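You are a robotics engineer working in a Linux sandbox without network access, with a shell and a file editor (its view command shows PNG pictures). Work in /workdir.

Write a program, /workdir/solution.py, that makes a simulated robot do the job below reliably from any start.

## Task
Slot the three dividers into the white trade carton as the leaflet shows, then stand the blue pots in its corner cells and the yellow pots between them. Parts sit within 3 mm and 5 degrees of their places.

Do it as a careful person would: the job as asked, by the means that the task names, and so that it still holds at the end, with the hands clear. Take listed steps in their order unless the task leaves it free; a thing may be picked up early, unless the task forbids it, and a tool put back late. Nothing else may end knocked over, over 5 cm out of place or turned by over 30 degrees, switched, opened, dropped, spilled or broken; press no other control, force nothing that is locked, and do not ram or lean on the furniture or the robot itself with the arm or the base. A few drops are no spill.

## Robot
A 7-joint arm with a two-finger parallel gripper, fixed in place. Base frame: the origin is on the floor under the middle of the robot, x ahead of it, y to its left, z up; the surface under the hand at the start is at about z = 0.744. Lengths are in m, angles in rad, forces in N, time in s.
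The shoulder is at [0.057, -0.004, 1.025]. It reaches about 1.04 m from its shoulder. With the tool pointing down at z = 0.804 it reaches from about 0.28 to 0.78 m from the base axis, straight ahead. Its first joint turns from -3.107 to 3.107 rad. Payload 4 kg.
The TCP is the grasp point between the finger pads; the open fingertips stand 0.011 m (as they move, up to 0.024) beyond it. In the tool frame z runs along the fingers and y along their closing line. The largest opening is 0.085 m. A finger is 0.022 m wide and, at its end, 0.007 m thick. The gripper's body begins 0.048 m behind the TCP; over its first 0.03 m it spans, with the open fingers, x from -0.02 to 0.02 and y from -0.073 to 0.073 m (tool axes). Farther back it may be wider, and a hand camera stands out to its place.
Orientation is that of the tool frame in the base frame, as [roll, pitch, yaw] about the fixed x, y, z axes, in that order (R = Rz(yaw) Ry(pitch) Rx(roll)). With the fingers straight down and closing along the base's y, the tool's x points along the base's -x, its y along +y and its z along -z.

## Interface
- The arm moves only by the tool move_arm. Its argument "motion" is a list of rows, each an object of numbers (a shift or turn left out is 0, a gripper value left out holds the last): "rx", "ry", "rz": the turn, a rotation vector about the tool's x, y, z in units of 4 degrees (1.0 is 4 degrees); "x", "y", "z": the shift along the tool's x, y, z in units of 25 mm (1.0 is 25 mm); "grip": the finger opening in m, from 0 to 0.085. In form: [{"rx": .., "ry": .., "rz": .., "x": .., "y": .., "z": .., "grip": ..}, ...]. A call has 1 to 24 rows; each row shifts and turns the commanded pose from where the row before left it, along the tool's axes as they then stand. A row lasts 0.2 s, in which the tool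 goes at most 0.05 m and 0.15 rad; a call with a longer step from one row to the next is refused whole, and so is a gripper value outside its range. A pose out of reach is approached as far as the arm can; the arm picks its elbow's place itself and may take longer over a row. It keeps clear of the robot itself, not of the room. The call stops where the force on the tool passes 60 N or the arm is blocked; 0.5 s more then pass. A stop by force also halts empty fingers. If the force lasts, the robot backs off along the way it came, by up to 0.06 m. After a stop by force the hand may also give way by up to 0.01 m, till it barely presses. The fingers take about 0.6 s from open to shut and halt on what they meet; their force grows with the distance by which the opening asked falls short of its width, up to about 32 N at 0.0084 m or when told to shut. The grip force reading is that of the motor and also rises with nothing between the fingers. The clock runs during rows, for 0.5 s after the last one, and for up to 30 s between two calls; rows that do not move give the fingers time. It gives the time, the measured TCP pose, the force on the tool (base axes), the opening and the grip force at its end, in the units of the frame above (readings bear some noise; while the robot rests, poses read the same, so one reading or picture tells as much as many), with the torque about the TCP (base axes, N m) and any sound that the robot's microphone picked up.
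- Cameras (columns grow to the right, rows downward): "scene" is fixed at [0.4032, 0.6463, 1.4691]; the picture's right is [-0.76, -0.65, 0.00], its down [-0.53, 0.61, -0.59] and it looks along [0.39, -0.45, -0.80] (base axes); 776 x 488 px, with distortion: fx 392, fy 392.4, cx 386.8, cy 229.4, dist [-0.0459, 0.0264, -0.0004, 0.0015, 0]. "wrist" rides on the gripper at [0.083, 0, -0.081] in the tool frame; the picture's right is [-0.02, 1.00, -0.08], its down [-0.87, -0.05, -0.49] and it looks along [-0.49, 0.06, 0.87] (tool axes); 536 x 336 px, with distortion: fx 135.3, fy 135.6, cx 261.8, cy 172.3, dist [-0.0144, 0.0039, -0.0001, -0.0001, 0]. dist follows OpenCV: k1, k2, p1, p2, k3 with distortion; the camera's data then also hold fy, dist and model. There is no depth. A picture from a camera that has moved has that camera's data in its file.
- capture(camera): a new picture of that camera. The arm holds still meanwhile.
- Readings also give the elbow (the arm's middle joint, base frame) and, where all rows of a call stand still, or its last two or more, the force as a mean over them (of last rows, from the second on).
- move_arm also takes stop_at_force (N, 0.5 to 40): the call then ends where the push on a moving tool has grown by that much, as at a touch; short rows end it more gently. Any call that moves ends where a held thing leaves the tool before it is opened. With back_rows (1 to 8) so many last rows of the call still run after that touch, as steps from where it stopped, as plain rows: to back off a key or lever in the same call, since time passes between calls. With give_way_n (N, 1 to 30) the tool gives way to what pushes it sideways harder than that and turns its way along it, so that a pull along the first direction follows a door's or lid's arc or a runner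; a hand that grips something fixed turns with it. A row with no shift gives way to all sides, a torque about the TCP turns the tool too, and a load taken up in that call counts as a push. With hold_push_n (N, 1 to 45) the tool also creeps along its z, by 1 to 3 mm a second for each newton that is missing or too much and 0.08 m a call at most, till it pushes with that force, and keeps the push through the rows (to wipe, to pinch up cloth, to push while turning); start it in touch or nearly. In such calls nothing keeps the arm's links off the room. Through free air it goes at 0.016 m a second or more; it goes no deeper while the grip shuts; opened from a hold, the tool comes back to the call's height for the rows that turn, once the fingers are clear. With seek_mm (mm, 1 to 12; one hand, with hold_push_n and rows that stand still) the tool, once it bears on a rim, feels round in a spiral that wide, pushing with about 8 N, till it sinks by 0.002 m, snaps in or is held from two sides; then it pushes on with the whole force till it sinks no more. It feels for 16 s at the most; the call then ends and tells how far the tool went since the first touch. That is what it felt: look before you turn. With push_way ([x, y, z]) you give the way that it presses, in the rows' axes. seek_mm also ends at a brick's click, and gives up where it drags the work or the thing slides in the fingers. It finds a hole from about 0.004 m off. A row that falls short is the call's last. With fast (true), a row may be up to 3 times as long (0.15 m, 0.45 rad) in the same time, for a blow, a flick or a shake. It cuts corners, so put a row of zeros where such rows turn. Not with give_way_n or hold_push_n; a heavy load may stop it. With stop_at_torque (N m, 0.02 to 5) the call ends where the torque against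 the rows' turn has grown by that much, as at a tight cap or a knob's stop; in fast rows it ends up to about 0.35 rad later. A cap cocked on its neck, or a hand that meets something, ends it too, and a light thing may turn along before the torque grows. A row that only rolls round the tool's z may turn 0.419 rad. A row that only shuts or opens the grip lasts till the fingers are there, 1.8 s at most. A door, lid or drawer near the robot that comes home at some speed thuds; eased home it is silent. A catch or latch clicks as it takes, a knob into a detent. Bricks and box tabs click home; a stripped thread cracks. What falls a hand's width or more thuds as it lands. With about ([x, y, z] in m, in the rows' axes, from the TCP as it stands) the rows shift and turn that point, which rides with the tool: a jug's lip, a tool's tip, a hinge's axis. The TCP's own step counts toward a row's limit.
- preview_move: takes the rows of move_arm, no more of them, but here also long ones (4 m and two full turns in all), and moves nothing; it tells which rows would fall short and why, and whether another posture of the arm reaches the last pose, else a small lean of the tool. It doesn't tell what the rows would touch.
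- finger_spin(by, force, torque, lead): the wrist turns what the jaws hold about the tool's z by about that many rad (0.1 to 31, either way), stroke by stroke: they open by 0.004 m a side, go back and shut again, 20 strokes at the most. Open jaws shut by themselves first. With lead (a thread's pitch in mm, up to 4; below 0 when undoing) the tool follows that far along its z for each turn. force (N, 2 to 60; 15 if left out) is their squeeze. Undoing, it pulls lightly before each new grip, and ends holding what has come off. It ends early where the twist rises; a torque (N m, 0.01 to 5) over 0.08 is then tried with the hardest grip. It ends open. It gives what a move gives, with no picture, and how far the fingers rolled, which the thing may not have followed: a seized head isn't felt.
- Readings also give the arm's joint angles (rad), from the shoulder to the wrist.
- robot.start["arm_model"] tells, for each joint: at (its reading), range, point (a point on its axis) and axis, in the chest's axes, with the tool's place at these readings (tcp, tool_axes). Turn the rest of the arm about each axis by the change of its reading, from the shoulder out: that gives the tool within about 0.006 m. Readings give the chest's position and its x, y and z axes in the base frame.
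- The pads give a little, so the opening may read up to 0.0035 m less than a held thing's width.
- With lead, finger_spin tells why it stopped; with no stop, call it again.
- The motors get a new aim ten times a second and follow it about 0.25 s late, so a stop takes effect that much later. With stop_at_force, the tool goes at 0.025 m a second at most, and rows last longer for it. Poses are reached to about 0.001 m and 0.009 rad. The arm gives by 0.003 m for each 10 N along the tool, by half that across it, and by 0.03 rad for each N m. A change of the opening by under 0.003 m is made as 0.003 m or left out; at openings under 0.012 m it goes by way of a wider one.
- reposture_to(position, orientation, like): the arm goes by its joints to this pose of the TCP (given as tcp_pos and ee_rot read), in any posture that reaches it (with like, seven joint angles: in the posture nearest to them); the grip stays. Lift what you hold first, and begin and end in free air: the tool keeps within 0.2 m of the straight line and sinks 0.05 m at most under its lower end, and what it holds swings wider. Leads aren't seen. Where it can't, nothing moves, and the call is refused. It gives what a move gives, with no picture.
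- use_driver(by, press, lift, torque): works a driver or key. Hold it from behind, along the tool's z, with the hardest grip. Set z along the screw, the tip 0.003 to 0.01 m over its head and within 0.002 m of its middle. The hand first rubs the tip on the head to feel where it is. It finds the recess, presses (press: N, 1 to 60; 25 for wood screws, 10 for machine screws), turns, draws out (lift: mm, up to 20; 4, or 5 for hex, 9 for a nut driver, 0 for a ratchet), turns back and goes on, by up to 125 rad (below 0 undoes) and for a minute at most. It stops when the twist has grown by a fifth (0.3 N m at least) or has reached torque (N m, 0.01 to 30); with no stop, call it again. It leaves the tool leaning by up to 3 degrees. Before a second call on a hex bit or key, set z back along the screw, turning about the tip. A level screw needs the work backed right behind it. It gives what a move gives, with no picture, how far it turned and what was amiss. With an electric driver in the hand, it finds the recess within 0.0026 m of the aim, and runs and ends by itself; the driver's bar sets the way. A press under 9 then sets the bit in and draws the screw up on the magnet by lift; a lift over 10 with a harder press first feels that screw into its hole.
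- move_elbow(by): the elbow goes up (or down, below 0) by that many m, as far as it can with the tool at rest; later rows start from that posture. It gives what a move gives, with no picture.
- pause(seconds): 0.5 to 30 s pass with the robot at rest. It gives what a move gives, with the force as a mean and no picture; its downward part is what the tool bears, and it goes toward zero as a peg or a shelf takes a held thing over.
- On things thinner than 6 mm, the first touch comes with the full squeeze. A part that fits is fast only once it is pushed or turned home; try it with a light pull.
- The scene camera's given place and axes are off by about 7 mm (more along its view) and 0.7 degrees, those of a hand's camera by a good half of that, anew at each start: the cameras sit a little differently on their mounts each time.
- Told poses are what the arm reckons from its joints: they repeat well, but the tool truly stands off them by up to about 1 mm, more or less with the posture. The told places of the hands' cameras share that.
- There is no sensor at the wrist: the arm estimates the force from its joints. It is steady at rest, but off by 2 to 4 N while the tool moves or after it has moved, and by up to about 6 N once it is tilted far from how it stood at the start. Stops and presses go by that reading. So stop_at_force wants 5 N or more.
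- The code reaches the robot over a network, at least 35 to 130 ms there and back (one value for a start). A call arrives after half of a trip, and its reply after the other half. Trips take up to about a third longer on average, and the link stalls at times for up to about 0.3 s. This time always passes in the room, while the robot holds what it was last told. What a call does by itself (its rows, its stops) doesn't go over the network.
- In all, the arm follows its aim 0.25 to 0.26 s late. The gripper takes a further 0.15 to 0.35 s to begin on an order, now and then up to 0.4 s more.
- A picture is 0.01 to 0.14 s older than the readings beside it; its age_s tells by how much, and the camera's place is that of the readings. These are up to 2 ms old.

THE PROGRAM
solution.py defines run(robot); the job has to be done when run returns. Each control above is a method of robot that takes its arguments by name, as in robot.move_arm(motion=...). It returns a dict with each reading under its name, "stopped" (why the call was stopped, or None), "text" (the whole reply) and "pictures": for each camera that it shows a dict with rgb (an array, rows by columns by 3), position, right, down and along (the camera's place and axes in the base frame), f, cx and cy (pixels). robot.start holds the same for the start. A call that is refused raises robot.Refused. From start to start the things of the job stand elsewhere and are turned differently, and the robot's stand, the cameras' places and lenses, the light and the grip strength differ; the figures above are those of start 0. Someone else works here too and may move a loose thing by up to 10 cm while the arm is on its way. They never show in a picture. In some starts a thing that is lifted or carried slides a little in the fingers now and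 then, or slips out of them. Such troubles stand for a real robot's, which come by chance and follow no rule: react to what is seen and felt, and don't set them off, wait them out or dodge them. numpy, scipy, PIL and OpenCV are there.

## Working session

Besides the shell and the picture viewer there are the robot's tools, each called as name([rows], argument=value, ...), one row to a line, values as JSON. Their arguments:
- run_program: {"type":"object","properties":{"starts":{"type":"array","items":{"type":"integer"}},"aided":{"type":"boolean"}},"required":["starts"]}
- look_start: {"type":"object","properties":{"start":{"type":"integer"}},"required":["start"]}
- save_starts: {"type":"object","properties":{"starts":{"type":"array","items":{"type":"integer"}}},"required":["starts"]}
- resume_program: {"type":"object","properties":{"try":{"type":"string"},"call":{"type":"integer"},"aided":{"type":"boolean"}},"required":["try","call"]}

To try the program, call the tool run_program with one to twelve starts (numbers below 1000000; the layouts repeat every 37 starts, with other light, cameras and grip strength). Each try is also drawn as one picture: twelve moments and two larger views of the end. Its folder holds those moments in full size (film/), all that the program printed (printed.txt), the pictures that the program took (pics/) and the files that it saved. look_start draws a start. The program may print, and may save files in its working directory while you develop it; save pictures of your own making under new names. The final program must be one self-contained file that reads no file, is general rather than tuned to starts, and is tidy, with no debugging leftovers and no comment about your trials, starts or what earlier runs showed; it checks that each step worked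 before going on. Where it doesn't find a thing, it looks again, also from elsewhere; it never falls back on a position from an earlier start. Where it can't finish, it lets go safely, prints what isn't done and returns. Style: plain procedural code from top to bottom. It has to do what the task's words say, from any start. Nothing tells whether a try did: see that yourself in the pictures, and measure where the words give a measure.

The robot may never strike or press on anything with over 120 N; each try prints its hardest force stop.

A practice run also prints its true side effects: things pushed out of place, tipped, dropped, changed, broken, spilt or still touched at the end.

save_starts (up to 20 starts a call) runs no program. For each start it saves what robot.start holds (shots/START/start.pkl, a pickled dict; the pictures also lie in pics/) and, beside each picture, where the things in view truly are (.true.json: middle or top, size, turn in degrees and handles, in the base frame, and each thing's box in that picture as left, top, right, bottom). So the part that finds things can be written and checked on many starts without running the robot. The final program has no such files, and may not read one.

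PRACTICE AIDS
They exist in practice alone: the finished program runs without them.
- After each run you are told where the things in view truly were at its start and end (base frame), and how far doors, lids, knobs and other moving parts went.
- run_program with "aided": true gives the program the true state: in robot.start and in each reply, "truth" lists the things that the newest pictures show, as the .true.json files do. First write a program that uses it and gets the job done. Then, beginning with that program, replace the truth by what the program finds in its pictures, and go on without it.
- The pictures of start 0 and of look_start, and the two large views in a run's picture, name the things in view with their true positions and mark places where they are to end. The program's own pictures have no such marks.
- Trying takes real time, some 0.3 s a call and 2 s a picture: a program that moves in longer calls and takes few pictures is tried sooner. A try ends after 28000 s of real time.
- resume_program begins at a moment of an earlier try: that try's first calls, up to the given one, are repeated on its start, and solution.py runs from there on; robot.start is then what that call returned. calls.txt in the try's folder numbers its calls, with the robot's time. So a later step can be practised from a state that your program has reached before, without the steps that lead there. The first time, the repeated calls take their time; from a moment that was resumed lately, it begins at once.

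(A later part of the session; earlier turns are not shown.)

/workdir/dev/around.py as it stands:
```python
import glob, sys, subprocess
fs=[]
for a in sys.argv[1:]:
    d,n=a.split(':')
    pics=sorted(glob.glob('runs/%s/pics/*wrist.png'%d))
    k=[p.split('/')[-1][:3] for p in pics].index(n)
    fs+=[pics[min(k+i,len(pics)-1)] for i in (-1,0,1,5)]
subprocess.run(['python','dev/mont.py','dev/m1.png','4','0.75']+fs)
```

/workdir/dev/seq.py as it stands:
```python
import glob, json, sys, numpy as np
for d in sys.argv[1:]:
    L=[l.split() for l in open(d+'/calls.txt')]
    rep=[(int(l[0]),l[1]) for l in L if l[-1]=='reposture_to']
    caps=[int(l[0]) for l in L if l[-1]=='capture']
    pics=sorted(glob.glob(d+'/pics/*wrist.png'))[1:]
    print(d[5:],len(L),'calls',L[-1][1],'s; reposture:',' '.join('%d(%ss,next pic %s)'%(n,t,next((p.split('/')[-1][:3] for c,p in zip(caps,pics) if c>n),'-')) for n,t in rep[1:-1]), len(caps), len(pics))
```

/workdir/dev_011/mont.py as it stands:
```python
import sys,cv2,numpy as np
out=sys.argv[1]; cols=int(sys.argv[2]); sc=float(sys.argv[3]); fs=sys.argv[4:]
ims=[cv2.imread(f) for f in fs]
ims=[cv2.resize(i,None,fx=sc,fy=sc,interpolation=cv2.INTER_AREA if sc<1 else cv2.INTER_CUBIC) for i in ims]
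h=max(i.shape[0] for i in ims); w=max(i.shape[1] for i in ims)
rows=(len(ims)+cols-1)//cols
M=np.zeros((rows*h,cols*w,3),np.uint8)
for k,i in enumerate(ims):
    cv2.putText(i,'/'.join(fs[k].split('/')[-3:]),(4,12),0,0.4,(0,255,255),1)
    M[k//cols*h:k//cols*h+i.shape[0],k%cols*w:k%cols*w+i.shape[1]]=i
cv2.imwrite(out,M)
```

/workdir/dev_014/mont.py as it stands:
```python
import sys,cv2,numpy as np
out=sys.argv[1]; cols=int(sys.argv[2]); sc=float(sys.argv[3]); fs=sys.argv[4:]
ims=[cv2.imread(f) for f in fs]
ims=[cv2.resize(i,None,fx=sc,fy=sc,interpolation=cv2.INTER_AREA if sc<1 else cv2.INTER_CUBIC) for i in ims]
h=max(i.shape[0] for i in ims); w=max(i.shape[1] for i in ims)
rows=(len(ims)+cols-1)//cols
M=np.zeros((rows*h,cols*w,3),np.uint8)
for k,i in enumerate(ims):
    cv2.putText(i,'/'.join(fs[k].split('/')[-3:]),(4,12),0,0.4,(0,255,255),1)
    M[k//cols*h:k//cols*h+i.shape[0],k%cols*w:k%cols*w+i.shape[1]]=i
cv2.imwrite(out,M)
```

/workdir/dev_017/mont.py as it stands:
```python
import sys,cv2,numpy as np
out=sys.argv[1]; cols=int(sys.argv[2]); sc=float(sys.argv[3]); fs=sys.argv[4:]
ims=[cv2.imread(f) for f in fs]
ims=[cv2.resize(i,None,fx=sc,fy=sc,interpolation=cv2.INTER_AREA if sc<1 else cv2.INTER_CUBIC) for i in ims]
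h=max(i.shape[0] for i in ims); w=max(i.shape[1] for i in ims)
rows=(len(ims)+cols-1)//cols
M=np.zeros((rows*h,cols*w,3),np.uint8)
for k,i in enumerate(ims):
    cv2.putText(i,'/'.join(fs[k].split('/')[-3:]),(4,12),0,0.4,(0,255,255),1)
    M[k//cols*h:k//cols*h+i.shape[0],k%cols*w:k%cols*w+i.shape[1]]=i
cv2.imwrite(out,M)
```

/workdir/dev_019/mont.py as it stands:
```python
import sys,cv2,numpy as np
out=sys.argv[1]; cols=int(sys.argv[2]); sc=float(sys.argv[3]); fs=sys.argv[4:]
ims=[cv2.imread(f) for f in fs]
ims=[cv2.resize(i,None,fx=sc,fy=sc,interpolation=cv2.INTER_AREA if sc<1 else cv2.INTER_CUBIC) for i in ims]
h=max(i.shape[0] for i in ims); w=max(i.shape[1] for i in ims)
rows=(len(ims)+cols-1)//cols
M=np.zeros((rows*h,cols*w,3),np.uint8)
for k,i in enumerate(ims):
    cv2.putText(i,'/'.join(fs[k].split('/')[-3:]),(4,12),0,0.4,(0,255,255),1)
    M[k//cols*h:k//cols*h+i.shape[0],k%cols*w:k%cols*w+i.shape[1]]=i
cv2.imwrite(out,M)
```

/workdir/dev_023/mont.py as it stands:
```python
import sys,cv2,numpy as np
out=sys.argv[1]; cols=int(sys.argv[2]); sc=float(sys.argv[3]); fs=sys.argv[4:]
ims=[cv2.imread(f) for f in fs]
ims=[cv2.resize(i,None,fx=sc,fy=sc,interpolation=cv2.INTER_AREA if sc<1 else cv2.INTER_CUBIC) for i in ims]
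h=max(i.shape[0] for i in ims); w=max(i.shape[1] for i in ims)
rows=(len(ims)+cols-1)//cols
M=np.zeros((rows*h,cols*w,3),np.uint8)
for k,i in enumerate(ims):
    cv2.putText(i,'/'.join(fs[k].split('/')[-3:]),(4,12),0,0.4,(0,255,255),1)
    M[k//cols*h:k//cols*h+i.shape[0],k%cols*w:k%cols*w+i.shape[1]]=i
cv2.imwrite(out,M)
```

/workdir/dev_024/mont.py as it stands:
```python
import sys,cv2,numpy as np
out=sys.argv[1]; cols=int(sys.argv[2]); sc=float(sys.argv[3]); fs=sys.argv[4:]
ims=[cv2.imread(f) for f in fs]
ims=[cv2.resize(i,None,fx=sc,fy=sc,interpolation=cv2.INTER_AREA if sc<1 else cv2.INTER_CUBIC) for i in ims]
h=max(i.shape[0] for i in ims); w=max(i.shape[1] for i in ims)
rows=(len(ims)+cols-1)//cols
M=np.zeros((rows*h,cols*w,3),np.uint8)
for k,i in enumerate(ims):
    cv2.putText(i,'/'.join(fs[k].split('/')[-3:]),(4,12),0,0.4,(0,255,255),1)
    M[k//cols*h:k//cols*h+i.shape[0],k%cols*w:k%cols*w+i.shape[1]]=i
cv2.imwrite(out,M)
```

View /workdir/dev/m1.png

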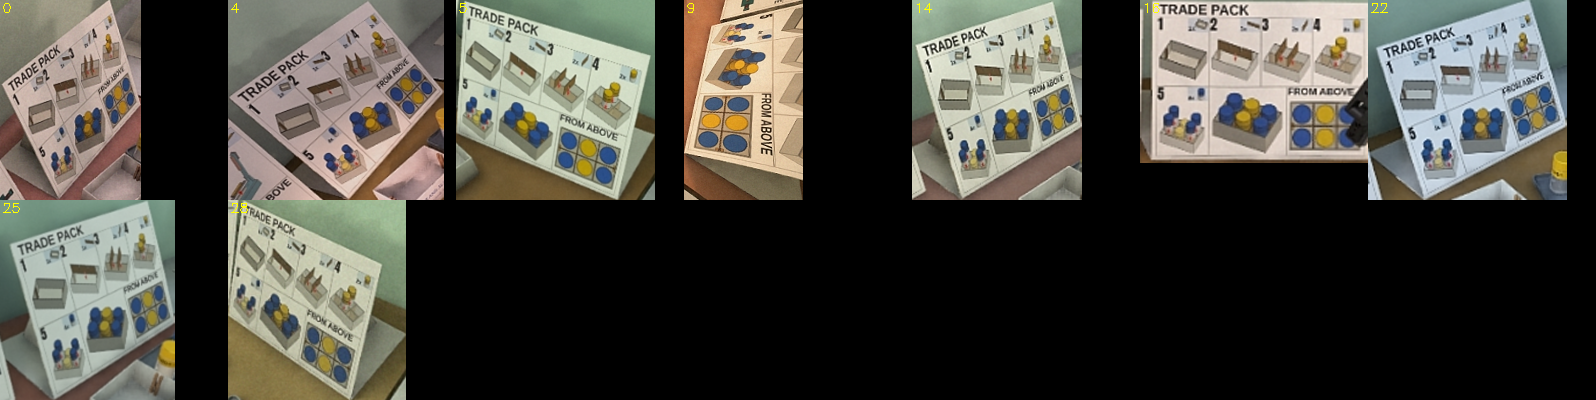

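run_program(starts=[1023,1024,1025,1026,1027,1028,1029,1030,1031,1032,1033,1034], aided=false)

```text
start 1023: the program ran to its end; ended at 601 s after 357 calls; force stops 0; side effects: none; picture: runs/026_start1023/film.png
truly, at the start (base frame, m): white trade carton middle [0.639, 0.181, 0.767], turned 110.0 degrees; long divider middle [0.632, 0.4, 0.772], turned 69.0 degrees; short divider middle [0.597, 0.414, 0.772], turned 69.0 degrees; short divider middle [0.562, 0.427, 0.772], turned 69.0 degrees; blue tab pot middle [0.515, -0.038, 0.781], turned 70.0 degrees; blue tab pot middle [0.612, -0.086, 0.781], turned -3.0 degrees; blue tab pot middle [0.636, -0.136, 0.781], turned -33.0 degrees; blue tab pot middle [0.539, -0.104, 0.781], turned 100.0 degrees; yellow sleeve pot middle [0.57, -0.002, 0.781], turned -138.0 degrees; yellow sleeve pot middle [0.562, -0.161, 0.781], turned 20.0 degrees; grey pot tray middle [0.573, -0.087, 0.747], turned -72.0 degrees; green knob middle [0.486, -0.309, 0.759], turned 95.0 degrees; comb board middle [0.494, -0.395, 0.748], turned -85.0 degrees; black comb middle [0.455, -0.423, 0.757], turned -175.0 degrees; yellow clamp strip middle [0.537, -0.416, 0.762], turned -175.0 degrees; grid bar middle [0.615, -0.405, 0.763], turned -85.0 degrees
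truly, at the end (base frame, m): white trade carton middle [0.633, 0.177, 0.767], turned 110.0 degrees; long divider middle [0.633, 0.177, 0.768], turned 110.0 degrees; short divider middle [0.641, 0.154, 0.768], turned 22.0 degrees; short divider middle [0.624, 0.201, 0.768], turned 20.0 degrees; blue tab pot middle [0.628, 0.122, 0.78], turned 75.0 degrees; blue tab pot middle [0.639, 0.232, 0.78], turned -17.0 degrees; blue tab pot middle [0.594, 0.215, 0.78], turned -17.0 degrees; blue tab pot middle [0.674, 0.139, 0.78], turned 105.0 degrees; yellow sleeve pot middle [0.657, 0.186, 0.78], turned -143.0 degrees; yellow sleeve pot middle [0.61, 0.168, 0.78], turned 15.0 degrees; grey pot tray middle [0.573, -0.087, 0.747], turned -72.0 degrees; trade pack leaflet middle [0.872, 0.069, 0.873], turned -88.0 degrees; divider block middle [0.598, 0.414, 0.749], turned -111.0 degrees
truly, parts that move: bag sealer arm turns from 0 (shut) to 108 (open) degrees: 108 at the start, 108 to 108 on the way, 108 at the end

start 1024: the program ran to its end; ended at 542 s after 331 calls; force stops 0; side effects: none; picture: runs/026_start1024/film.png
truly, at the start (base frame, m): white trade carton middle [0.599, -0.035, 0.769], turned -88.0 degrees; long divider middle [0.62, 0.167, 0.773], turned 47.0 degrees; short divider middle [0.592, 0.193, 0.773], turned 47.0 degrees; short divider middle [0.564, 0.218, 0.773], turned 47.0 degrees; blue tab pot middle [0.537, -0.167, 0.782], turned 177.0 degrees; blue tab pot middle [0.621, -0.231, 0.782], turned -127.0 degrees; blue tab pot middle [0.63, -0.3, 0.782], turned 109.0 degrees; blue tab pot middle [0.553, -0.247, 0.782], turned -47.0 degrees; yellow sleeve pot middle [0.616, -0.172, 0.782], turned 82.0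 degrees; yellow sleeve pot middle [0.54, -0.311, 0.782], turned 28.0 degrees; grey pot tray middle [0.589, -0.24, 0.748], turned -92.0 degrees; green knob middle [0.333, -0.42, 0.76], turned 84.0 degrees; grid bar middle [0.449, -0.514, 0.764], turned -107.0 degrees; grid bar middle [0.492, -0.527, 0.764], turned -107.0 degrees
truly, at the end (base frame, m): white trade carton middle [0.595, -0.036, 0.768], turned -88.0 degrees; long divider middle [0.595, -0.035, 0.769], turned 92.0 degrees; short divider middle [0.596, -0.061, 0.769], turned 1.0 degrees; short divider middle [0.594, -0.01, 0.769], turned 3.0 degrees; blue tab pot middle [0.568, 0.014, 0.782], turned 174.0 degrees; blue tab pot middle [0.572, -0.086, 0.782], turned -120.0 degrees; blue tab pot middle [0.619, 0.016, 0.782], turned 115.0 degrees; blue tab pot middle [0.622, -0.084, 0.782], turned -40.0 degrees; yellow sleeve pot middle [0.62, -0.034, 0.782], turned 79.0 degrees; yellow sleeve pot middle [0.57, -0.036, 0.782], turned 45.0 degrees; divider block middle [0.591, 0.193, 0.75], turned -132.0 degrees; new heater bar middle [0.599, 0.379, 0.764], turned -92.0 degrees; spares board middle [0.601, 0.412, 0.751], turned -92.0 degrees; new cover middle [0.602, 0.445, 0.759], turned -92.0 degrees
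truly, parts that move: bag sealer arm turns from 0 (shut) to 108 (open) degrees: 108 at the start, 108 to 108 on the way, 108 at the end

start 1025: the program ran to its end; ended at 790 s after 421 calls; force stops 0; side effects: none; picture: runs/026_start1025/film.png
truly, at the start (base frame, m): white trade carton middle [0.647, 0.29, 0.766], turned -176.0 degrees; long divider middle [0.542, 0.458, 0.77], turned 98.0 degrees; short divider middle [0.504, 0.453, 0.77], turned 98.0 degrees; short divider middle [0.465, 0.447, 0.77], turned 98.0 degrees; blue tab pot middle [0.585, 0.052, 0.779], turned 80.0 degrees; blue tab pot middle [0.687, 0.02, 0.779], turned 54.0 degrees; blue tab pot middle [0.717, -0.049, 0.779], turned 114.0 degrees; blue tab pot middle [0.611, -0.008, 0.779], turned -136.0 degrees; yellow sleeve pot middle [0.665, 0.084, 0.779], turned -133.0 degrees; yellow sleeve pot middle [0.663, -0.08, 0.779], turned 80.0 degrees; grey pot tray middle [0.659, 0.006, 0.745], turned -66.0 degrees; green knob middle [0.495, -0.208, 0.756], turned 105.0 degrees; comb board middle [0.518, -0.291, 0.746], turned -75.0 degrees; yellow clamp strip middle [0.564, -0.304, 0.759], turned -165.0 degrees; black comb middle [0.485, -0.326, 0.755], turned -165.0 degrees
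truly, at the end (base frame, m): white trade carton middle [0.643, 0.281, 0.766], turned -176.0 degrees; long divider middle [0.642, 0.281, 0.766], turned -176.0 degrees; short divider middle [0.617, 0.28, 0.767], turned 92.0 degrees; short divider middle [0.667, 0.283, 0.767], turned 95.0 degrees; blue tab pot middle [0.693, 0.31, 0.779], turned 59.0 degrees; blue tab pot middle [0.591, 0.302, 0.779], turned 33.0 degrees; blue tab pot middle [0.594, 0.252, 0.779], turned 102.0 degrees; blue tab pot middle [0.696, 0.258, 0.779], turned -157.0 degrees; yellow sleeve pot middle [0.646, 0.256, 0.779], turned -147.0 degrees; yellow sleeve pot middle [0.64, 0.306, 0.779], turned 68.0 degrees; grey pot tray middle [0.659, 0.006, 0.745], turned -66.0 degrees; green knob middle [0.495, -0.208, 0.756], turned 105.0 degrees; trade pack leaflet middle [0.905, 0.205, 0.87], turned -78.0 degrees

start 1026: the program ran to its end; ended at 542 s after 334 calls; force stops 0; side effects: none; picture: runs/026_start1026/film.png
truly, at the start (base frame, m): white trade carton middle [0.639, 0.038, 0.777], turned -66.0 degrees; long divider middle [0.657, 0.304, 0.782], turned 138.0 degrees; short divider middle [0.631, 0.275, 0.782], turned 138.0 degrees; short divider middle [0.605, 0.247, 0.782], turned 138.0 degrees; blue tab pot middle [0.481, -0.111, 0.791], turned 96.0 degrees; blue tab pot middle [0.564, -0.183, 0.791], turned 81.0 degrees; blue tab pot middle [0.568, -0.251, 0.791], turned 39.0 degrees; blue tab pot middle [0.501, -0.183, 0.791], turned 96.0 degrees; yellow sleeve pot middle [0.555, -0.109, 0.791], turned 70.0 degrees; yellow sleeve pot middle [0.503, -0.266, 0.791], turned -82.0 degrees; green knob middle [0.448, -0.397, 0.767], turned 80.0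 degrees; black comb middle [0.392, -0.494, 0.766], turned 170.0 degrees; comb board middle [0.433, -0.478, 0.757], turned -100.0 degrees; grey pot tray middle [0.527, -0.19, 0.756], turned -89.0 degrees; yellow clamp strip middle [0.466, -0.508, 0.77], turned 170.0 degrees; grid bar middle [0.585, -0.43, 0.771], turned -117.0 degrees
truly, at the end (base frame, m): white trade carton middle [0.63, 0.045, 0.777], turned -66.0 degrees; long divider middle [0.63, 0.044, 0.778], turned 114.0 degrees; short divider middle [0.641, 0.022, 0.778], turned 24.0 degrees; short divider middle [0.62, 0.068, 0.778], turned 24.0 degrees; blue tab pot middle [0.587, 0.08, 0.79], turned 116.0 degrees; blue tab pot middle [0.629, -0.013, 0.79], turned 110.0 degrees; blue tab pot middle [0.674, 0.008, 0.79], turned 69.0 degrees; blue tab pot middle [0.633, 0.101, 0.79], turned 125.0 degrees; yellow sleeve pot middle [0.654, 0.056, 0.79], turned 89.0 degrees; yellow sleeve pot middle [0.607, 0.034, 0.79], turned -42.0 degrees; divider block middle [0.631, 0.275, 0.759], turned -42.0 degrees; grey pot tray middle [0.527, -0.19, 0.756], turned -89.0 degrees; new heater bar middle [0.594, 0.459, 0.771], turned -82.0 degrees

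start 1027: the program ran to its end; ended at 856 s after 467 calls; force stops 0; side effects: none; picture: runs/026_start1027/film.png
truly, at the start (base frame, m): white trade carton middle [0.592, 0.011, 0.775], turned -164.0 degrees; long divider middle [0.68, 0.193, 0.78], turned 72.0 degrees; short divider middle [0.645, 0.204, 0.78], turned 72.0 degrees; short divider middle [0.609, 0.215, 0.78], turned 72.0 degrees; blue tab pot middle [0.481, -0.115, 0.788], turned -70.0 degrees; blue tab pot middle [0.536, -0.21, 0.788], turned 124.0 degrees; blue tab pot middle [0.512, -0.284, 0.788], turned 47.0 degrees; blue tab pot middle [0.455, -0.187, 0.788], turned 9.0 degrees; yellow sleeve pot middle [0.552, -0.142, 0.788], turned 64.0 degrees; yellow sleeve pot middle [0.43, -0.273, 0.788], turned -56.0 degrees; divider block middle [0.645, 0.204, 0.758], turned -108.0 degrees; new heater bar middle [0.687, 0.372, 0.77], turned -80.0 degrees; spares board middle [0.682, 0.403, 0.758], turned -80.0 degrees; new cover middle [0.676, 0.434, 0.766], turned -80.0 degrees
truly, at the end (base frame, m): white trade carton middle [0.584, 0.015, 0.775], turned -164.0 degrees; long divider middle [0.584, 0.015, 0.776], turned 16.0 degrees; short divider middle [0.607, 0.022, 0.776], turned 104.0 degrees; short divider middle [0.56, 0.008, 0.776], turned 104.0 degrees; blue tab pot middle [0.543, -0.022, 0.788], turned -60.0 degrees; blue tab pot middle [0.637, 0.005, 0.788], turned 144.0 degrees; blue tab pot middle [0.625, 0.053, 0.788], turned 74.0 degrees; blue tab pot middle [0.53, 0.026, 0.788], turned 30.0 degrees; yellow sleeve pot middle [0.589, -0.009, 0.788], turned 72.0 degrees; yellow sleeve pot middle [0.578, 0.04, 0.788], turned -21.0 degrees;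 divider block middle [0.646, 0.204, 0.758], turned -108.0 degrees; new heater bar middle [0.687, 0.372, 0.77], turned -80.0 degrees; spares board middle [0.682, 0.403, 0.758], turned -80.0 degrees; grey pot tray middle [0.503, -0.204, 0.755], turned -107.0 degrees

start 1028: the program ran to its end; ended at 543 s after 334 calls; force stops 0; side effects: none; picture: runs/026_start1028/film.png
truly, at the start (base frame, m): white trade carton middle [0.517, 0.197, 0.768], turned -169.0 degrees; long divider middle [0.569, 0.391, 0.773], turned 108.0 degrees; short divider middle [0.531, 0.378, 0.773], turned 108.0 degrees; short divider middle [0.493, 0.366, 0.773], turned 108.0 degrees; blue tab pot middle [0.49, 0.043, 0.782], turned 68.0 degrees; blue tab pot middle [0.595, -0.02, 0.782], turned -136.0 degrees; blue tab pot middle [0.627, -0.092, 0.782], turned -76.0 degrees; blue tab pot middle [0.508, -0.053, 0.782], turned -58.0 degrees; yellow sleeve pot middle [0.551, 0.077, 0.782], turned -54.0 degrees; yellow sleeve pot middle [0.529, -0.118, 0.782], turned -150.0 degrees; grey pot tray middle [0.549, -0.025, 0.747], turned -67.0 degrees; green knob middle [0.417, -0.299, 0.758], turned 108.0 degrees; trade pack leaflet middle [0.793, 0.124, 0.872], turned -82.0 degrees
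truly, at the end (base frame, m): white trade carton middle [0.523, 0.193, 0.768], turned -169.0 degrees; long divider middle [0.524, 0.193, 0.769], turned 11.0 degrees; short divider middle [0.497, 0.188, 0.769], turned 100.0 degrees; short divider middle [0.549, 0.198, 0.769], turned 103.0 degrees; blue tab pot middle [0.476, 0.157, 0.782], turned 53.0 degrees; blue tab pot middle [0.58, 0.179, 0.782], turned -136.0 degrees; blue tab pot middle [0.57, 0.231, 0.782], turned -89.0 degrees; blue tab pot middle [0.466, 0.21, 0.782], turned -67.0 degrees; yellow sleeve pot middle [0.528, 0.168, 0.782], turned -67.0 degrees; yellow sleeve pot middle [0.518, 0.22, 0.782], turned -155.0 degrees; grey pot tray middle [0.549, -0.025, 0.747], turned -67.0 degrees; trade pack leaflet middle [0.793, 0.124, 0.872], turned -82.0 degrees; divider block middle [0.53, 0.378, 0.749], turned -72.0 degrees

start 1029: the program ran to its end; ended at 569 s after 365 calls; force stops 0; side effects: none; picture: runs/026_start1029/film.png
truly, at the start (base frame, m): white trade carton middle [0.664, 0.161, 0.769], turned -99.0 degrees; long divider middle [0.61, 0.369, 0.773], turned 130.0 degrees; short divider middle [0.581, 0.344, 0.773], turned 130.0 degrees; short divider middle [0.552, 0.32, 0.773], turned 130.0 degrees; blue tab pot middle [0.575, -0.003, 0.782], turned 13.0 degrees; blue tab pot middle [0.65, -0.071, 0.782], turned 178.0 degrees; blue tab pot middle [0.656, -0.147, 0.782], turned 171.0 degrees; blue tab pot middle [0.578, -0.068, 0.782], turned 154.0 degrees; yellow sleeve pot middle [0.639, 0.024, 0.782], turned -102.0 degrees; yellow sleeve pot middle [0.594, -0.135, 0.782], turned 157.0 degrees; divider block middle [0.581, 0.344, 0.751], turned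 -50.0 degrees; new heater bar middle [0.579, 0.545, 0.764], turned -94.0 degrees; spares board middle [0.581, 0.577, 0.751], turned -94.0 degrees
truly, at the end (base frame, m): white trade carton middle [0.657, 0.156, 0.768], turned -99.0 degrees; long divider middle [0.657, 0.157, 0.769], turned 81.0 degrees; short divider middle [0.653, 0.133, 0.769], turned 171.0 degrees; short divider middle [0.662, 0.181, 0.769], turned 170.0 degrees; blue tab pot middle [0.64, 0.21, 0.782], turned -21.0 degrees; blue tab pot middle [0.624, 0.111, 0.782], turned 154.0 degrees; blue tab pot middle [0.674, 0.103, 0.782], turned 157.0 degrees; blue tab pot middle [0.69, 0.202, 0.782], turned 129.0 degrees; yellow sleeve pot middle [0.682, 0.153, 0.782], turned -136.0 degrees; yellow sleeve pot middle [0.633, 0.16, 0.782], turned 153.0 degrees; grey pot tray middle [0.617, -0.06, 0.748], turned -86.0 degrees; divider block middle [0.581, 0.344, 0.751], turned -50.0 degrees; trade pack leaflet middle [0.882, 0.071, 0.874], turned -88.0 degrees
truly, parts that move: bag sealer arm turns from 0 (shut) to 108 (open) degrees: 108 at the start, 108 to 108 on the way, 108 at the end

start 1030: the program ran to its end; ended at 559 s after 344 calls; force stops 0; side effects: none; picture: runs/026_start1030/film.png
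truly, at the start (base frame, m): white trade carton middle [0.685, 0.221, 0.774], turned -25.0 degrees; long divider middle [0.652, 0.448, 0.779], turned 89.0 degrees; short divider middle [0.612, 0.449, 0.779], turned 89.0 degrees; short divider middle [0.573, 0.449, 0.779], turned 89.0 degrees; blue tab pot middle [0.64, 0.055, 0.788], turned 15.0 degrees; blue tab pot middle [0.676, -0.029, 0.788], turned 92.0 degrees; blue tab pot middle [0.664, -0.114, 0.788], turned -99.0 degrees; blue tab pot middle [0.615, -0.01, 0.788], turned -126.0 degrees; yellow sleeve pot middle [0.695, 0.028, 0.788], turned -42.0 degrees; yellow sleeve pot middle [0.588, -0.11, 0.788], turned -106.0 degrees; grey pot tray middle [0.645, -0.031, 0.753], turned -104.0 degrees; green knob middle [0.485, -0.293, 0.764], turned 80.0 degrees
truly, at the end (base frame, m): white trade carton middle [0.691, 0.212, 0.774], turned -25.0 degrees; long divider middle [0.692, 0.212, 0.775], turned 155.0 degrees; short divider middle [0.716, 0.201, 0.775], turned 65.0 degrees; short divider middle [0.668, 0.223, 0.775], turned 65.0 degrees; blue tab pot middle [0.632, 0.211, 0.788], turned 56.0 degrees; blue tab pot middle [0.728, 0.166, 0.788], turned 82.0 degrees; blue tab pot middle [0.751, 0.213, 0.788], turned -128.0 degrees; blue tab pot middle [0.655, 0.259, 0.788], turned -165.0 degrees; yellow sleeve pot middle [0.702, 0.236, 0.788], turned -41.0 degrees; yellow sleeve pot middle [0.681, 0.188, 0.788], turned -136.0 degrees; grey pot tray middle [0.645, -0.031, 0.753], turned -104.0 degrees
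truly, parts that move: bag sealer arm turns from 0 (shut) to 108 (open) degrees: 108 at the start, 108 to 108 on the way, 108 at the end

start 1031: the program ran to its end; ended at 569 s after 354 calls; force stops 0; side effects: none; picture: runs/026_start1031/film.png
truly, at the start (base frame, m): white trade carton middle [0.64, -0.085, 0.761], turned 148.0 degrees; long divider middle [0.662, 0.123, 0.765], turned -112.0 degrees; short divider middle [0.628, 0.138, 0.765], turned 67.0 degrees; short divider middle [0.594, 0.152, 0.765], turned 67.0 degrees; blue tab pot middle [0.515, -0.199, 0.774], turned 22.0 degrees; blue tab pot middle [0.536, -0.307, 0.774], turned -140.0 degrees; blue tab pot middle [0.49, -0.368, 0.774], turned 105.0 degrees; blue tab pot middle [0.473, -0.255, 0.774], turned -102.0 degrees; yellow sleeve pot middle [0.6, -0.243, 0.774], turned -108.0 degrees; yellow sleeve pot middle [0.447, -0.332, 0.774], turned 159.0 degrees; grey pot tray middle [0.513, -0.289, 0.74], turned -127.0 degrees; green knob middle [0.343, -0.509, 0.752], turned 78.0 degrees; grid bar middle [0.515, -0.581, 0.757], turned -76.0 degrees; grid bar middle [0.559, -0.57, 0.757], turned -76.0 degrees; grid bar middle [0.472, -0.591, 0.757], turned -76.0 degrees; grid bar middle [0.603, -0.559, 0.757], turned -76.0 degrees
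truly, at the end (base frame, m): white trade carton middle [0.645, -0.093, 0.761], turned 148.0 degrees; long divider middle [0.645, -0.093, 0.761], turned -32.0 degrees; short divider middle [0.666, -0.106, 0.761], turned 58.0 degrees; short divider middle [0.624, -0.081, 0.762], turned 58.0 degrees; blue tab pot middle [0.591, -0.088, 0.774], turned -5.0 degrees; blue tab pot middle [0.673, -0.14, 0.774], turned -156.0 degrees; blue tab pot middle [0.699, -0.098, 0.774], turned 99.0 degrees; blue tab pot middle [0.616, -0.047, 0.774], turned -119.0 degrees; yellow sleeve pot middle [0.658, -0.072, 0.774], turned -134.0 degrees; yellow sleeve pot middle [0.632, -0.114, 0.774], turned 172.0 degrees; divider block middle [0.627, 0.138, 0.743], turned -113.0 degrees; new heater bar middle [0.682, 0.349, 0.755], turned -95.0 degrees; spares board middle [0.685, 0.38, 0.743], turned -95.0 degrees; new cover middle [0.688, 0.412, 0.751], turned -95.0 degrees

start 1032: the program ran to its end; ended at 586 s after 344 calls; force stops 0; side effects: none; picture: runs/026_start1032/film.png
truly, at the start (base frame, m): white trade carton middle [0.736, 0.035, 0.772], turned -103.0 degrees; long divider middle [0.657, 0.278, 0.777], turned 65.0 degrees; short divider middle [0.622, 0.294, 0.777], turned 65.0 degrees; short divider middle [0.587, 0.311, 0.777], turned 65.0 degrees; blue tab pot middle [0.586, -0.129, 0.786], turned 34.0 degrees; blue tab pot middle [0.649, -0.204, 0.786], turned -172.0 degrees; blue tab pot middle [0.635, -0.27, 0.786], turned 130.0 degrees; blue tab pot middle [0.563, -0.186, 0.786], turned -23.0 degrees; yellow sleeve pot middle [0.649, -0.139, 0.786], turned -80.0 degrees; yellow sleeve pot middle [0.544, -0.26, 0.786], turned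 -97.0 degrees; grey pot tray middle [0.602, -0.198, 0.752], turned -99.0 degrees; green knob middle [0.389, -0.354, 0.763], turned 76.0 degrees
truly, at the end (base frame, m): white trade carton middle [0.73, 0.03, 0.772], turned -103.0 degrees; long divider middle [0.73, 0.03, 0.773], turned 77.0 degrees; short divider middle [0.724, 0.006, 0.773], turned -13.0 degrees; short divider middle [0.736, 0.055, 0.773], turned -14.0 degrees; blue tab pot middle [0.694, -0.015, 0.786], turned 17.0 degrees; blue tab pot middle [0.766, 0.072, 0.786], turned 170.0 degrees; blue tab pot middle [0.717, 0.086, 0.786], turned 121.0 degrees; blue tab pot middle [0.742, -0.027, 0.786], turned -41.0 degrees; yellow sleeve pot middle [0.755, 0.024, 0.786], turned -88.0 degrees; yellow sleeve pot middle [0.705, 0.036, 0.786], turned -105.0 degrees; divider block middle [0.622, 0.294, 0.754], turned -116.0 degrees; grey pot tray middle [0.602, -0.199, 0.752], turned -99.0 degrees

start 1033: the program ran to its end; ended at 545 s after 334 calls; force stops 0; side effects: none; picture: runs/026_start1033/film.png
truly, at the start (base frame, m): white trade carton middle [0.538, 0.31, 0.773], turned -94.0 degrees; long divider middle [0.509, 0.518, 0.778], turned 105.0 degrees; short divider middle [0.472, 0.508, 0.778], turned 105.0 degrees; short divider middle [0.435, 0.498, 0.778], turned 105.0 degrees; blue tab pot middle [0.401, 0.148, 0.786], turned 167.0 degrees; blue tab pot middle [0.484, 0.098, 0.786], turned -117.0 degrees; blue tab pot middle [0.496, 0.007, 0.786], turned 92.0 degrees; blue tab pot middle [0.414, 0.077, 0.786], turned -131.0 degrees; yellow sleeve pot middle [0.459, 0.181, 0.786], turned -27.0 degrees; yellow sleeve pot middle [0.418, -0.007, 0.786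], turned 128.0 degrees; divider block middle [0.472, 0.508, 0.755], turned -75.0 degrees; grey pot tray middle [0.448, 0.081, 0.752], turned -75.0 degrees
truly, at the end (base frame, m): white trade carton middle [0.536, 0.312, 0.773], turned -95.0 degrees; long divider middle [0.536, 0.313, 0.774], turned 85.0 degrees; short divider middle [0.534, 0.288, 0.774], turned 176.0 degrees; short divider middle [0.538, 0.338, 0.774], turned 176.0 degrees; blue tab pot middle [0.515, 0.365, 0.786], turned -153.0 degrees; blue tab pot middle [0.507, 0.264, 0.786], turned -156.0 degrees; blue tab pot middle [0.557, 0.259, 0.786], turned 62.0 degrees; blue tab pot middle [0.565, 0.359, 0.786], turned -170.0 degrees; yellow sleeve pot middle [0.561, 0.31, 0.786], turned -66.0 degrees; yellow sleeve pot middle [0.511, 0.315, 0.786], turned 108.0 degrees; grey pot tray middle [0.448, 0.081, 0.752], turned -75.0 degrees; trade pack leaflet middle [0.742, 0.263, 0.878], turned -78.0 degrees; green knob middle [0.411, -0.165, 0.764], turned 104.0 degrees; grid bar middle [0.666, -0.175, 0.767], turned -67.0 degrees; grid bar middle [0.626, -0.192, 0.767], turned -67.0 degrees; grid bar middle [0.589, -0.208, 0.767], turned -67.0 degrees
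truly, parts that move: bag sealer arm turns from 0 (shut) to 108 (open) degrees: 108 at the start, 108 to 108 on the way, 108 at the end

start 1034: the program ran to its end; ended at 621 s after 354 calls; force stops 0; side effects: none; picture: runs/026_start1034/film.png
truly, at the start (base frame, m): white trade carton middle [0.669, 0.155, 0.772], turned -89.0 degrees; long divider middle [0.608, 0.351, 0.776], turned 99.0 degrees; short divider middle [0.57, 0.345, 0.776], turned -80.0 degrees; short divider middle [0.533, 0.339, 0.776], turned 99.0 degrees; blue tab pot middle [0.677, 0.022, 0.785], turned 129.0 degrees; blue tab pot middle [0.748, -0.079, 0.785], turned -169.0 degrees; blue tab pot middle [0.765, -0.138, 0.785], turned 171.0 degrees; blue tab pot middle [0.679, -0.059, 0.785], turned 59.0 degrees; yellow sleeve pot middle [0.745, 0.011, 0.785], turned 167.0 degrees; yellow sleeve pot middle [0.677, -0.138, 0.785], turned 170.0 degrees; divider block middle [0.57, 0.345, 0.753], turned -81.0 degrees; new heater bar middle [0.582, 0.524, 0.766], turned -104.0 degrees; spares board middle [0.589, 0.555, 0.753], turned -104.0 degrees
truly, at the end (base frame, m): white trade carton middle [0.668, 0.158, 0.772], turned -88.0 degrees; long divider middle [0.668, 0.159, 0.772], turned 92.0 degrees; short divider middle [0.669, 0.134, 0.772], turned -178.0 degrees; short divider middle [0.667, 0.185, 0.772], turned -177.0 degrees; blue tab pot middle [0.641, 0.207, 0.785], turned 106.0 degrees; blue tab pot middle [0.644, 0.107, 0.785], turned 179.0 degrees; blue tab pot middle [0.692, 0.21, 0.785], turned 168.0 degrees; blue tab pot middle [0.694, 0.109, 0.785], turned 35.0 degrees; yellow sleeve pot middle [0.693, 0.159, 0.785], turned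 174.0 degrees; yellow sleeve pot middle [0.643, 0.158, 0.785], turned 167.0 degrees; divider block middle [0.571, 0.345, 0.753], turned -81.0 degrees; grey pot tray middle [0.713, -0.065, 0.751], turned -89.0 degrees
truly, parts that move: bag sealer arm turns from 0 (shut) to 108 (open) degrees: 108 at the start, 108 to 108 on the way, 108 at the end
```

```bash
cd /workdir && python dev/chk.py <<'EOF'
- 1023: 633,177,110 | 633,177 | 641,154(22) 624,201(20) | 628,122 639,232 594,215 674,139 | 657,186 610,168
- 1024: 595,-36,-88 | 595,-35 | 596,-61(1) 594,-10(3) | 568,14 572,-86 619,16 622,-84 | 620,-34 570,-36
- 1025: 643,281,-176 | 642,281 | 617,280(92) 667,283(95) | 693,310 591,302 594,252 696,258 | 646,256 640,306
- 1026: 630,45,-66 | 630,44 | 641,22(24) 620,68(24) | 587,80 629,-13 674,8 633,101 | 654,56 607,34
- 1027: 584,15,-164 | 584,15 | 607,22(104) 560,8(104) | 543,-22 637,5 625,53 530,26 | 589,-9 578,40
- 1028: 523,193,-169 | 524,193 | 497,188(100) 549,198(103) | 476,157 580,179 570,231 466,210 | 528,168 518,220
- 1029: 657,156,-99 | 657,157 | 653,133(171) 662,181(170) | 640,210 624,111 674,103 690,202 | 682,153 633,160
- 1030: 691,212,-25 | 692,212 | 716,201(65) 668,223(65) | 632,211 728,166 751,213 655,259 | 702,236 681,188
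- 1031: 645,-93,148 | 645,-93 | 666,-106(58) 624,-81(58) | 591,-88 673,-140 699,-98 616,-47 | 658,-72 632,-114
- 1032: 730,30,-103 | 730,30 | 724,6(-13) 736,55(-14) | 694,-15 766,72 717,86 742,-27 | 755,24 705,36
- 1033: 536,312,-95 | 536,313 | 534,288(176) 538,338(176) | 515,365 507,264 557,259 565,359 | 561,310 511,315
- 1034: 668,158,-88 | 668,159 | 669,134(-178) 667,185(-177) | 641,207 644,107 692,210 694,109 | 693,159 643,158
EOF
cat runs/026_*/printed.txt; python dev/seq.py runs/026_*; md5sum solution.py runs/026_start1023/solution.py
```

```text
1023 scale 0.971 off [0.  0.5 0.9 1.3 0.3 1.2 0.8 0.9 0.6] max 1.3 yaw [2, 0] cells 9
1024 scale 0.984 off [1.  0.2 0.9 0.7 1.1 1.2 1.3 1.1 0.9] max 1.3 yaw [-1, 1] cells 9
1025 scale 0.999 off [1.  1.  1.4 0.9 1.1 0.1 1.2 1.3 1.3] max 1.4 yaw [-2, 1] cells 9
1026 scale 0.997 off [1.  0.7 0.4 1.4 2.  0.9 0.9 1.  0.7] max 2.0 yaw [0, 0] cells 9
1027 scale 0.966 off [0.  0.7 0.4 0.5 1.2 0.8 0.9 1.8 1.5] max 1.8 yaw [-2, -2] cells 9
1028 scale 1.042 off [1.  0.1 0.1 0.2 2.  1.8 1.1 1.1 0.9] max 2.0 yaw [-1, 2] cells 9
1029 scale 0.982 off [1.  1.7 1.1 0.7 0.7 0.4 0.7 1.  0.7] max 1.7 yaw [0, -1] cells 9
1030 scale 1.039 off [1.  1.  1.  0.6 0.4 1.  1.  0.2 1.2] max 1.2 yaw [0, 0] cells 9
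1031 scale 0.955 off [0.  0.4 1.  0.3 0.7 0.3 0.8 0.4 0.4] max 1.0 yaw [0, 0] cells 9
1032 scale 1.002 off [0.  0.9 0.3 1.  2.1 0.6 2.  0.3 0.3] max 2.1 yaw [0, -1] cells 9
1033 scale 0.987 off [1.  1.1 0.9 0.7 0.5 0.7 1.1 0.2 0.8] max 1.1 yaw [1, 1] cells 9
1034 scale 0.987 off [1.  1.2 1.8 0.5 0.6 1.  1.  0.2 0.9] max 1.8 yaw [0, 1] cells 9
026_start1023 357 calls 600.7 s; reposture: 115(229.3s,next pic 145) 84 84
026_start1024 331 calls 541.5 s; reposture:  81 81
026_start1025 421 calls 789.9 s; reposture: 91(183.7s,next pic 114) 115(275.8s,next pic 142) 138(367.8s,next pic 180) 211(487.7s,next pic 248) 99 99
026_start1026 334 calls 541.6 s; reposture:  81 81
026_start1027 467 calls 855.8 s; reposture: 92(184.8s,next pic 116) 115(276.0s,next pic 155) 192(453.4s,next pic 239) 306(624.1s,next pic 348) 102 102
026_start1028 334 calls 543.1 s; reposture:  83 83
026_start1029 365 calls 569.3 s; reposture: 358(544.8s,next pic 401) 83 83
026_start1030 344 calls 559.1 s; reposture: 156(290.5s,next pic 187) 82 82
026_start1031 354 calls 569.3 s; reposture: 347(542.2s,next pic 390) 83 83
026_start1032 344 calls 586.1 s; reposture: 337(557.9s,next pic 381) 83 83
026_start1033 334 calls 544.7 s; reposture:  83 83
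026_start1034 354 calls 621.0 s; reposture: 112(229.8s,next pic 141) 84 84
ca4366717f85476aeb9c81b937c487e6  solution.py
ca4366717f85476aeb9c81b937c487e6  runs/026_start1023/solution.py
```

```bash
cd /workdir && python dev/around.py 026_start1023:145 026_start1025:142 026_start1025:248 026_start1027:116 026_start1027:348 026_start1034:141
```

```text
(no output)
```

View /workdir/dev/m1.png

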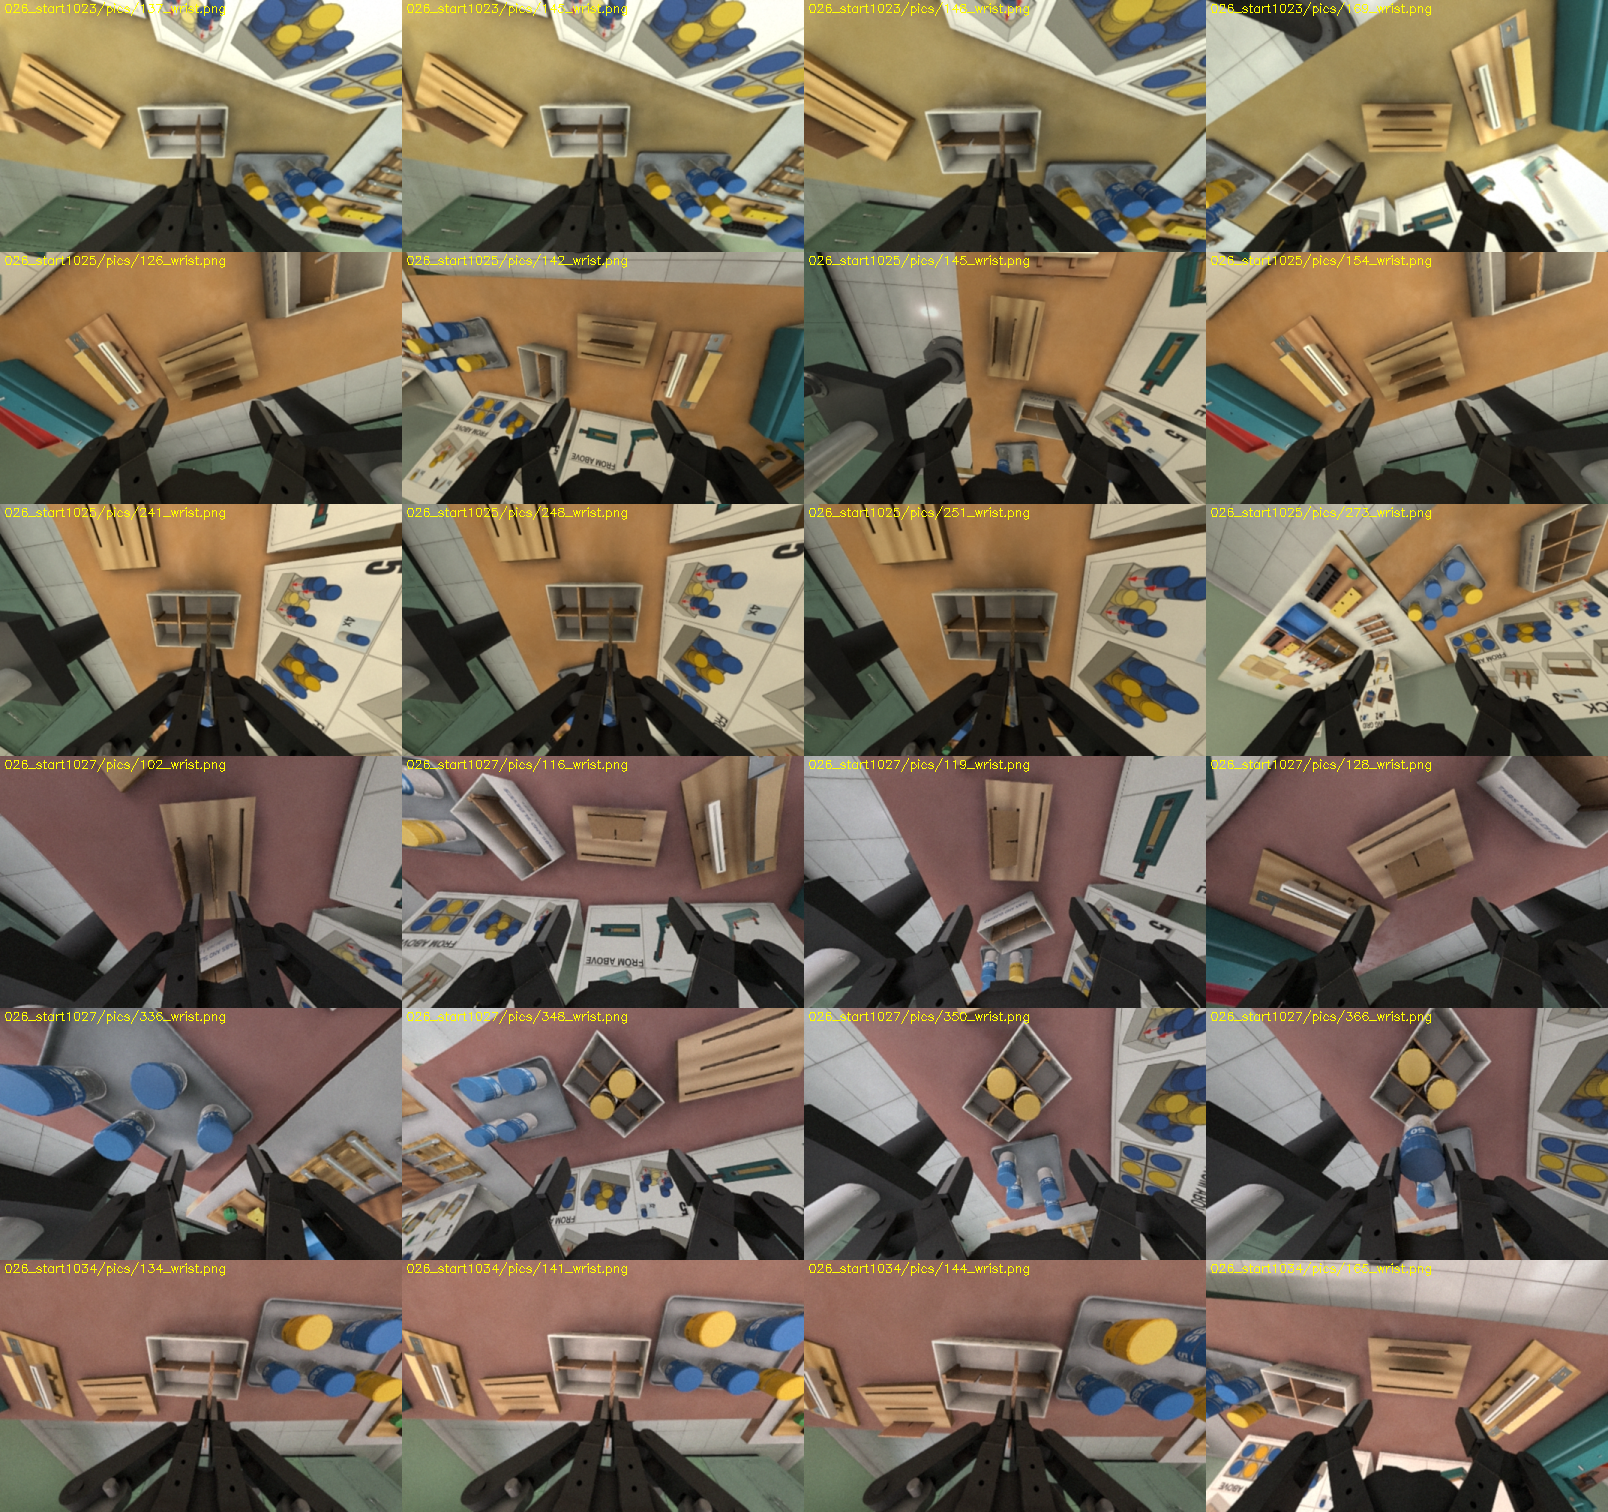

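```bash
cd /workdir && P=runs/026_start1027/pics; F=$(ls $P/*wrist.png | awk -F/ '{n=substr($NF,1,3)+0; if(n>=205 && n<=250) print}'); python dev/mont.py dev/m1.png 4 0.7 $F $(ls $P/*wrist.png | tail -1); grep -n -E "open\(|truth|pickle|import os|DEV" solution.py; python -m py_compile solution.py && echo ok
```

```text
ok
```

View /workdir/dev/m1.png

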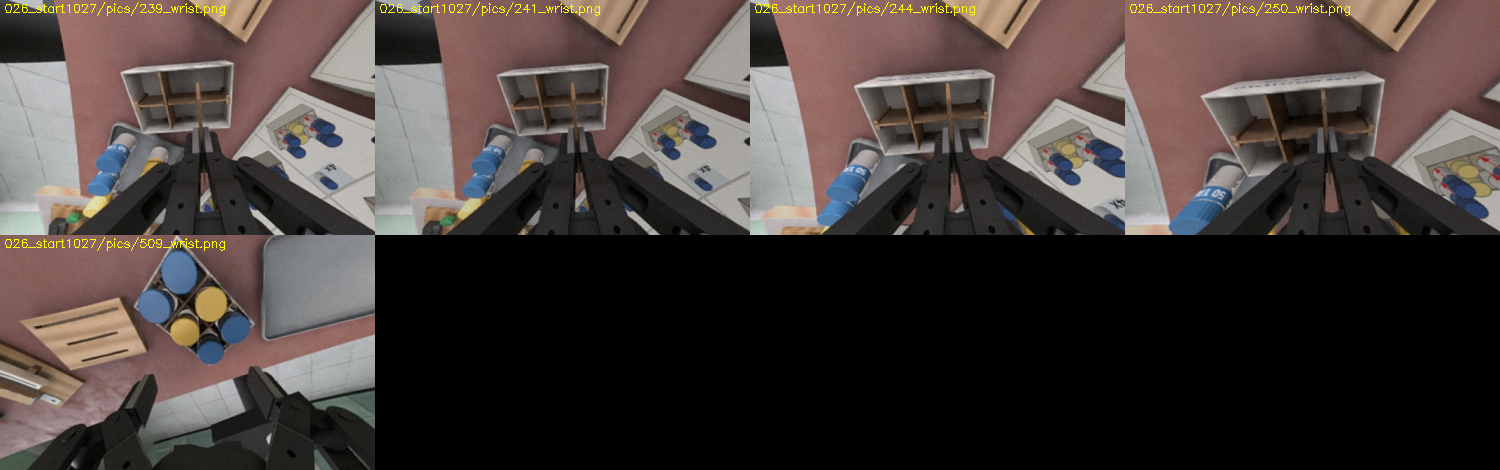

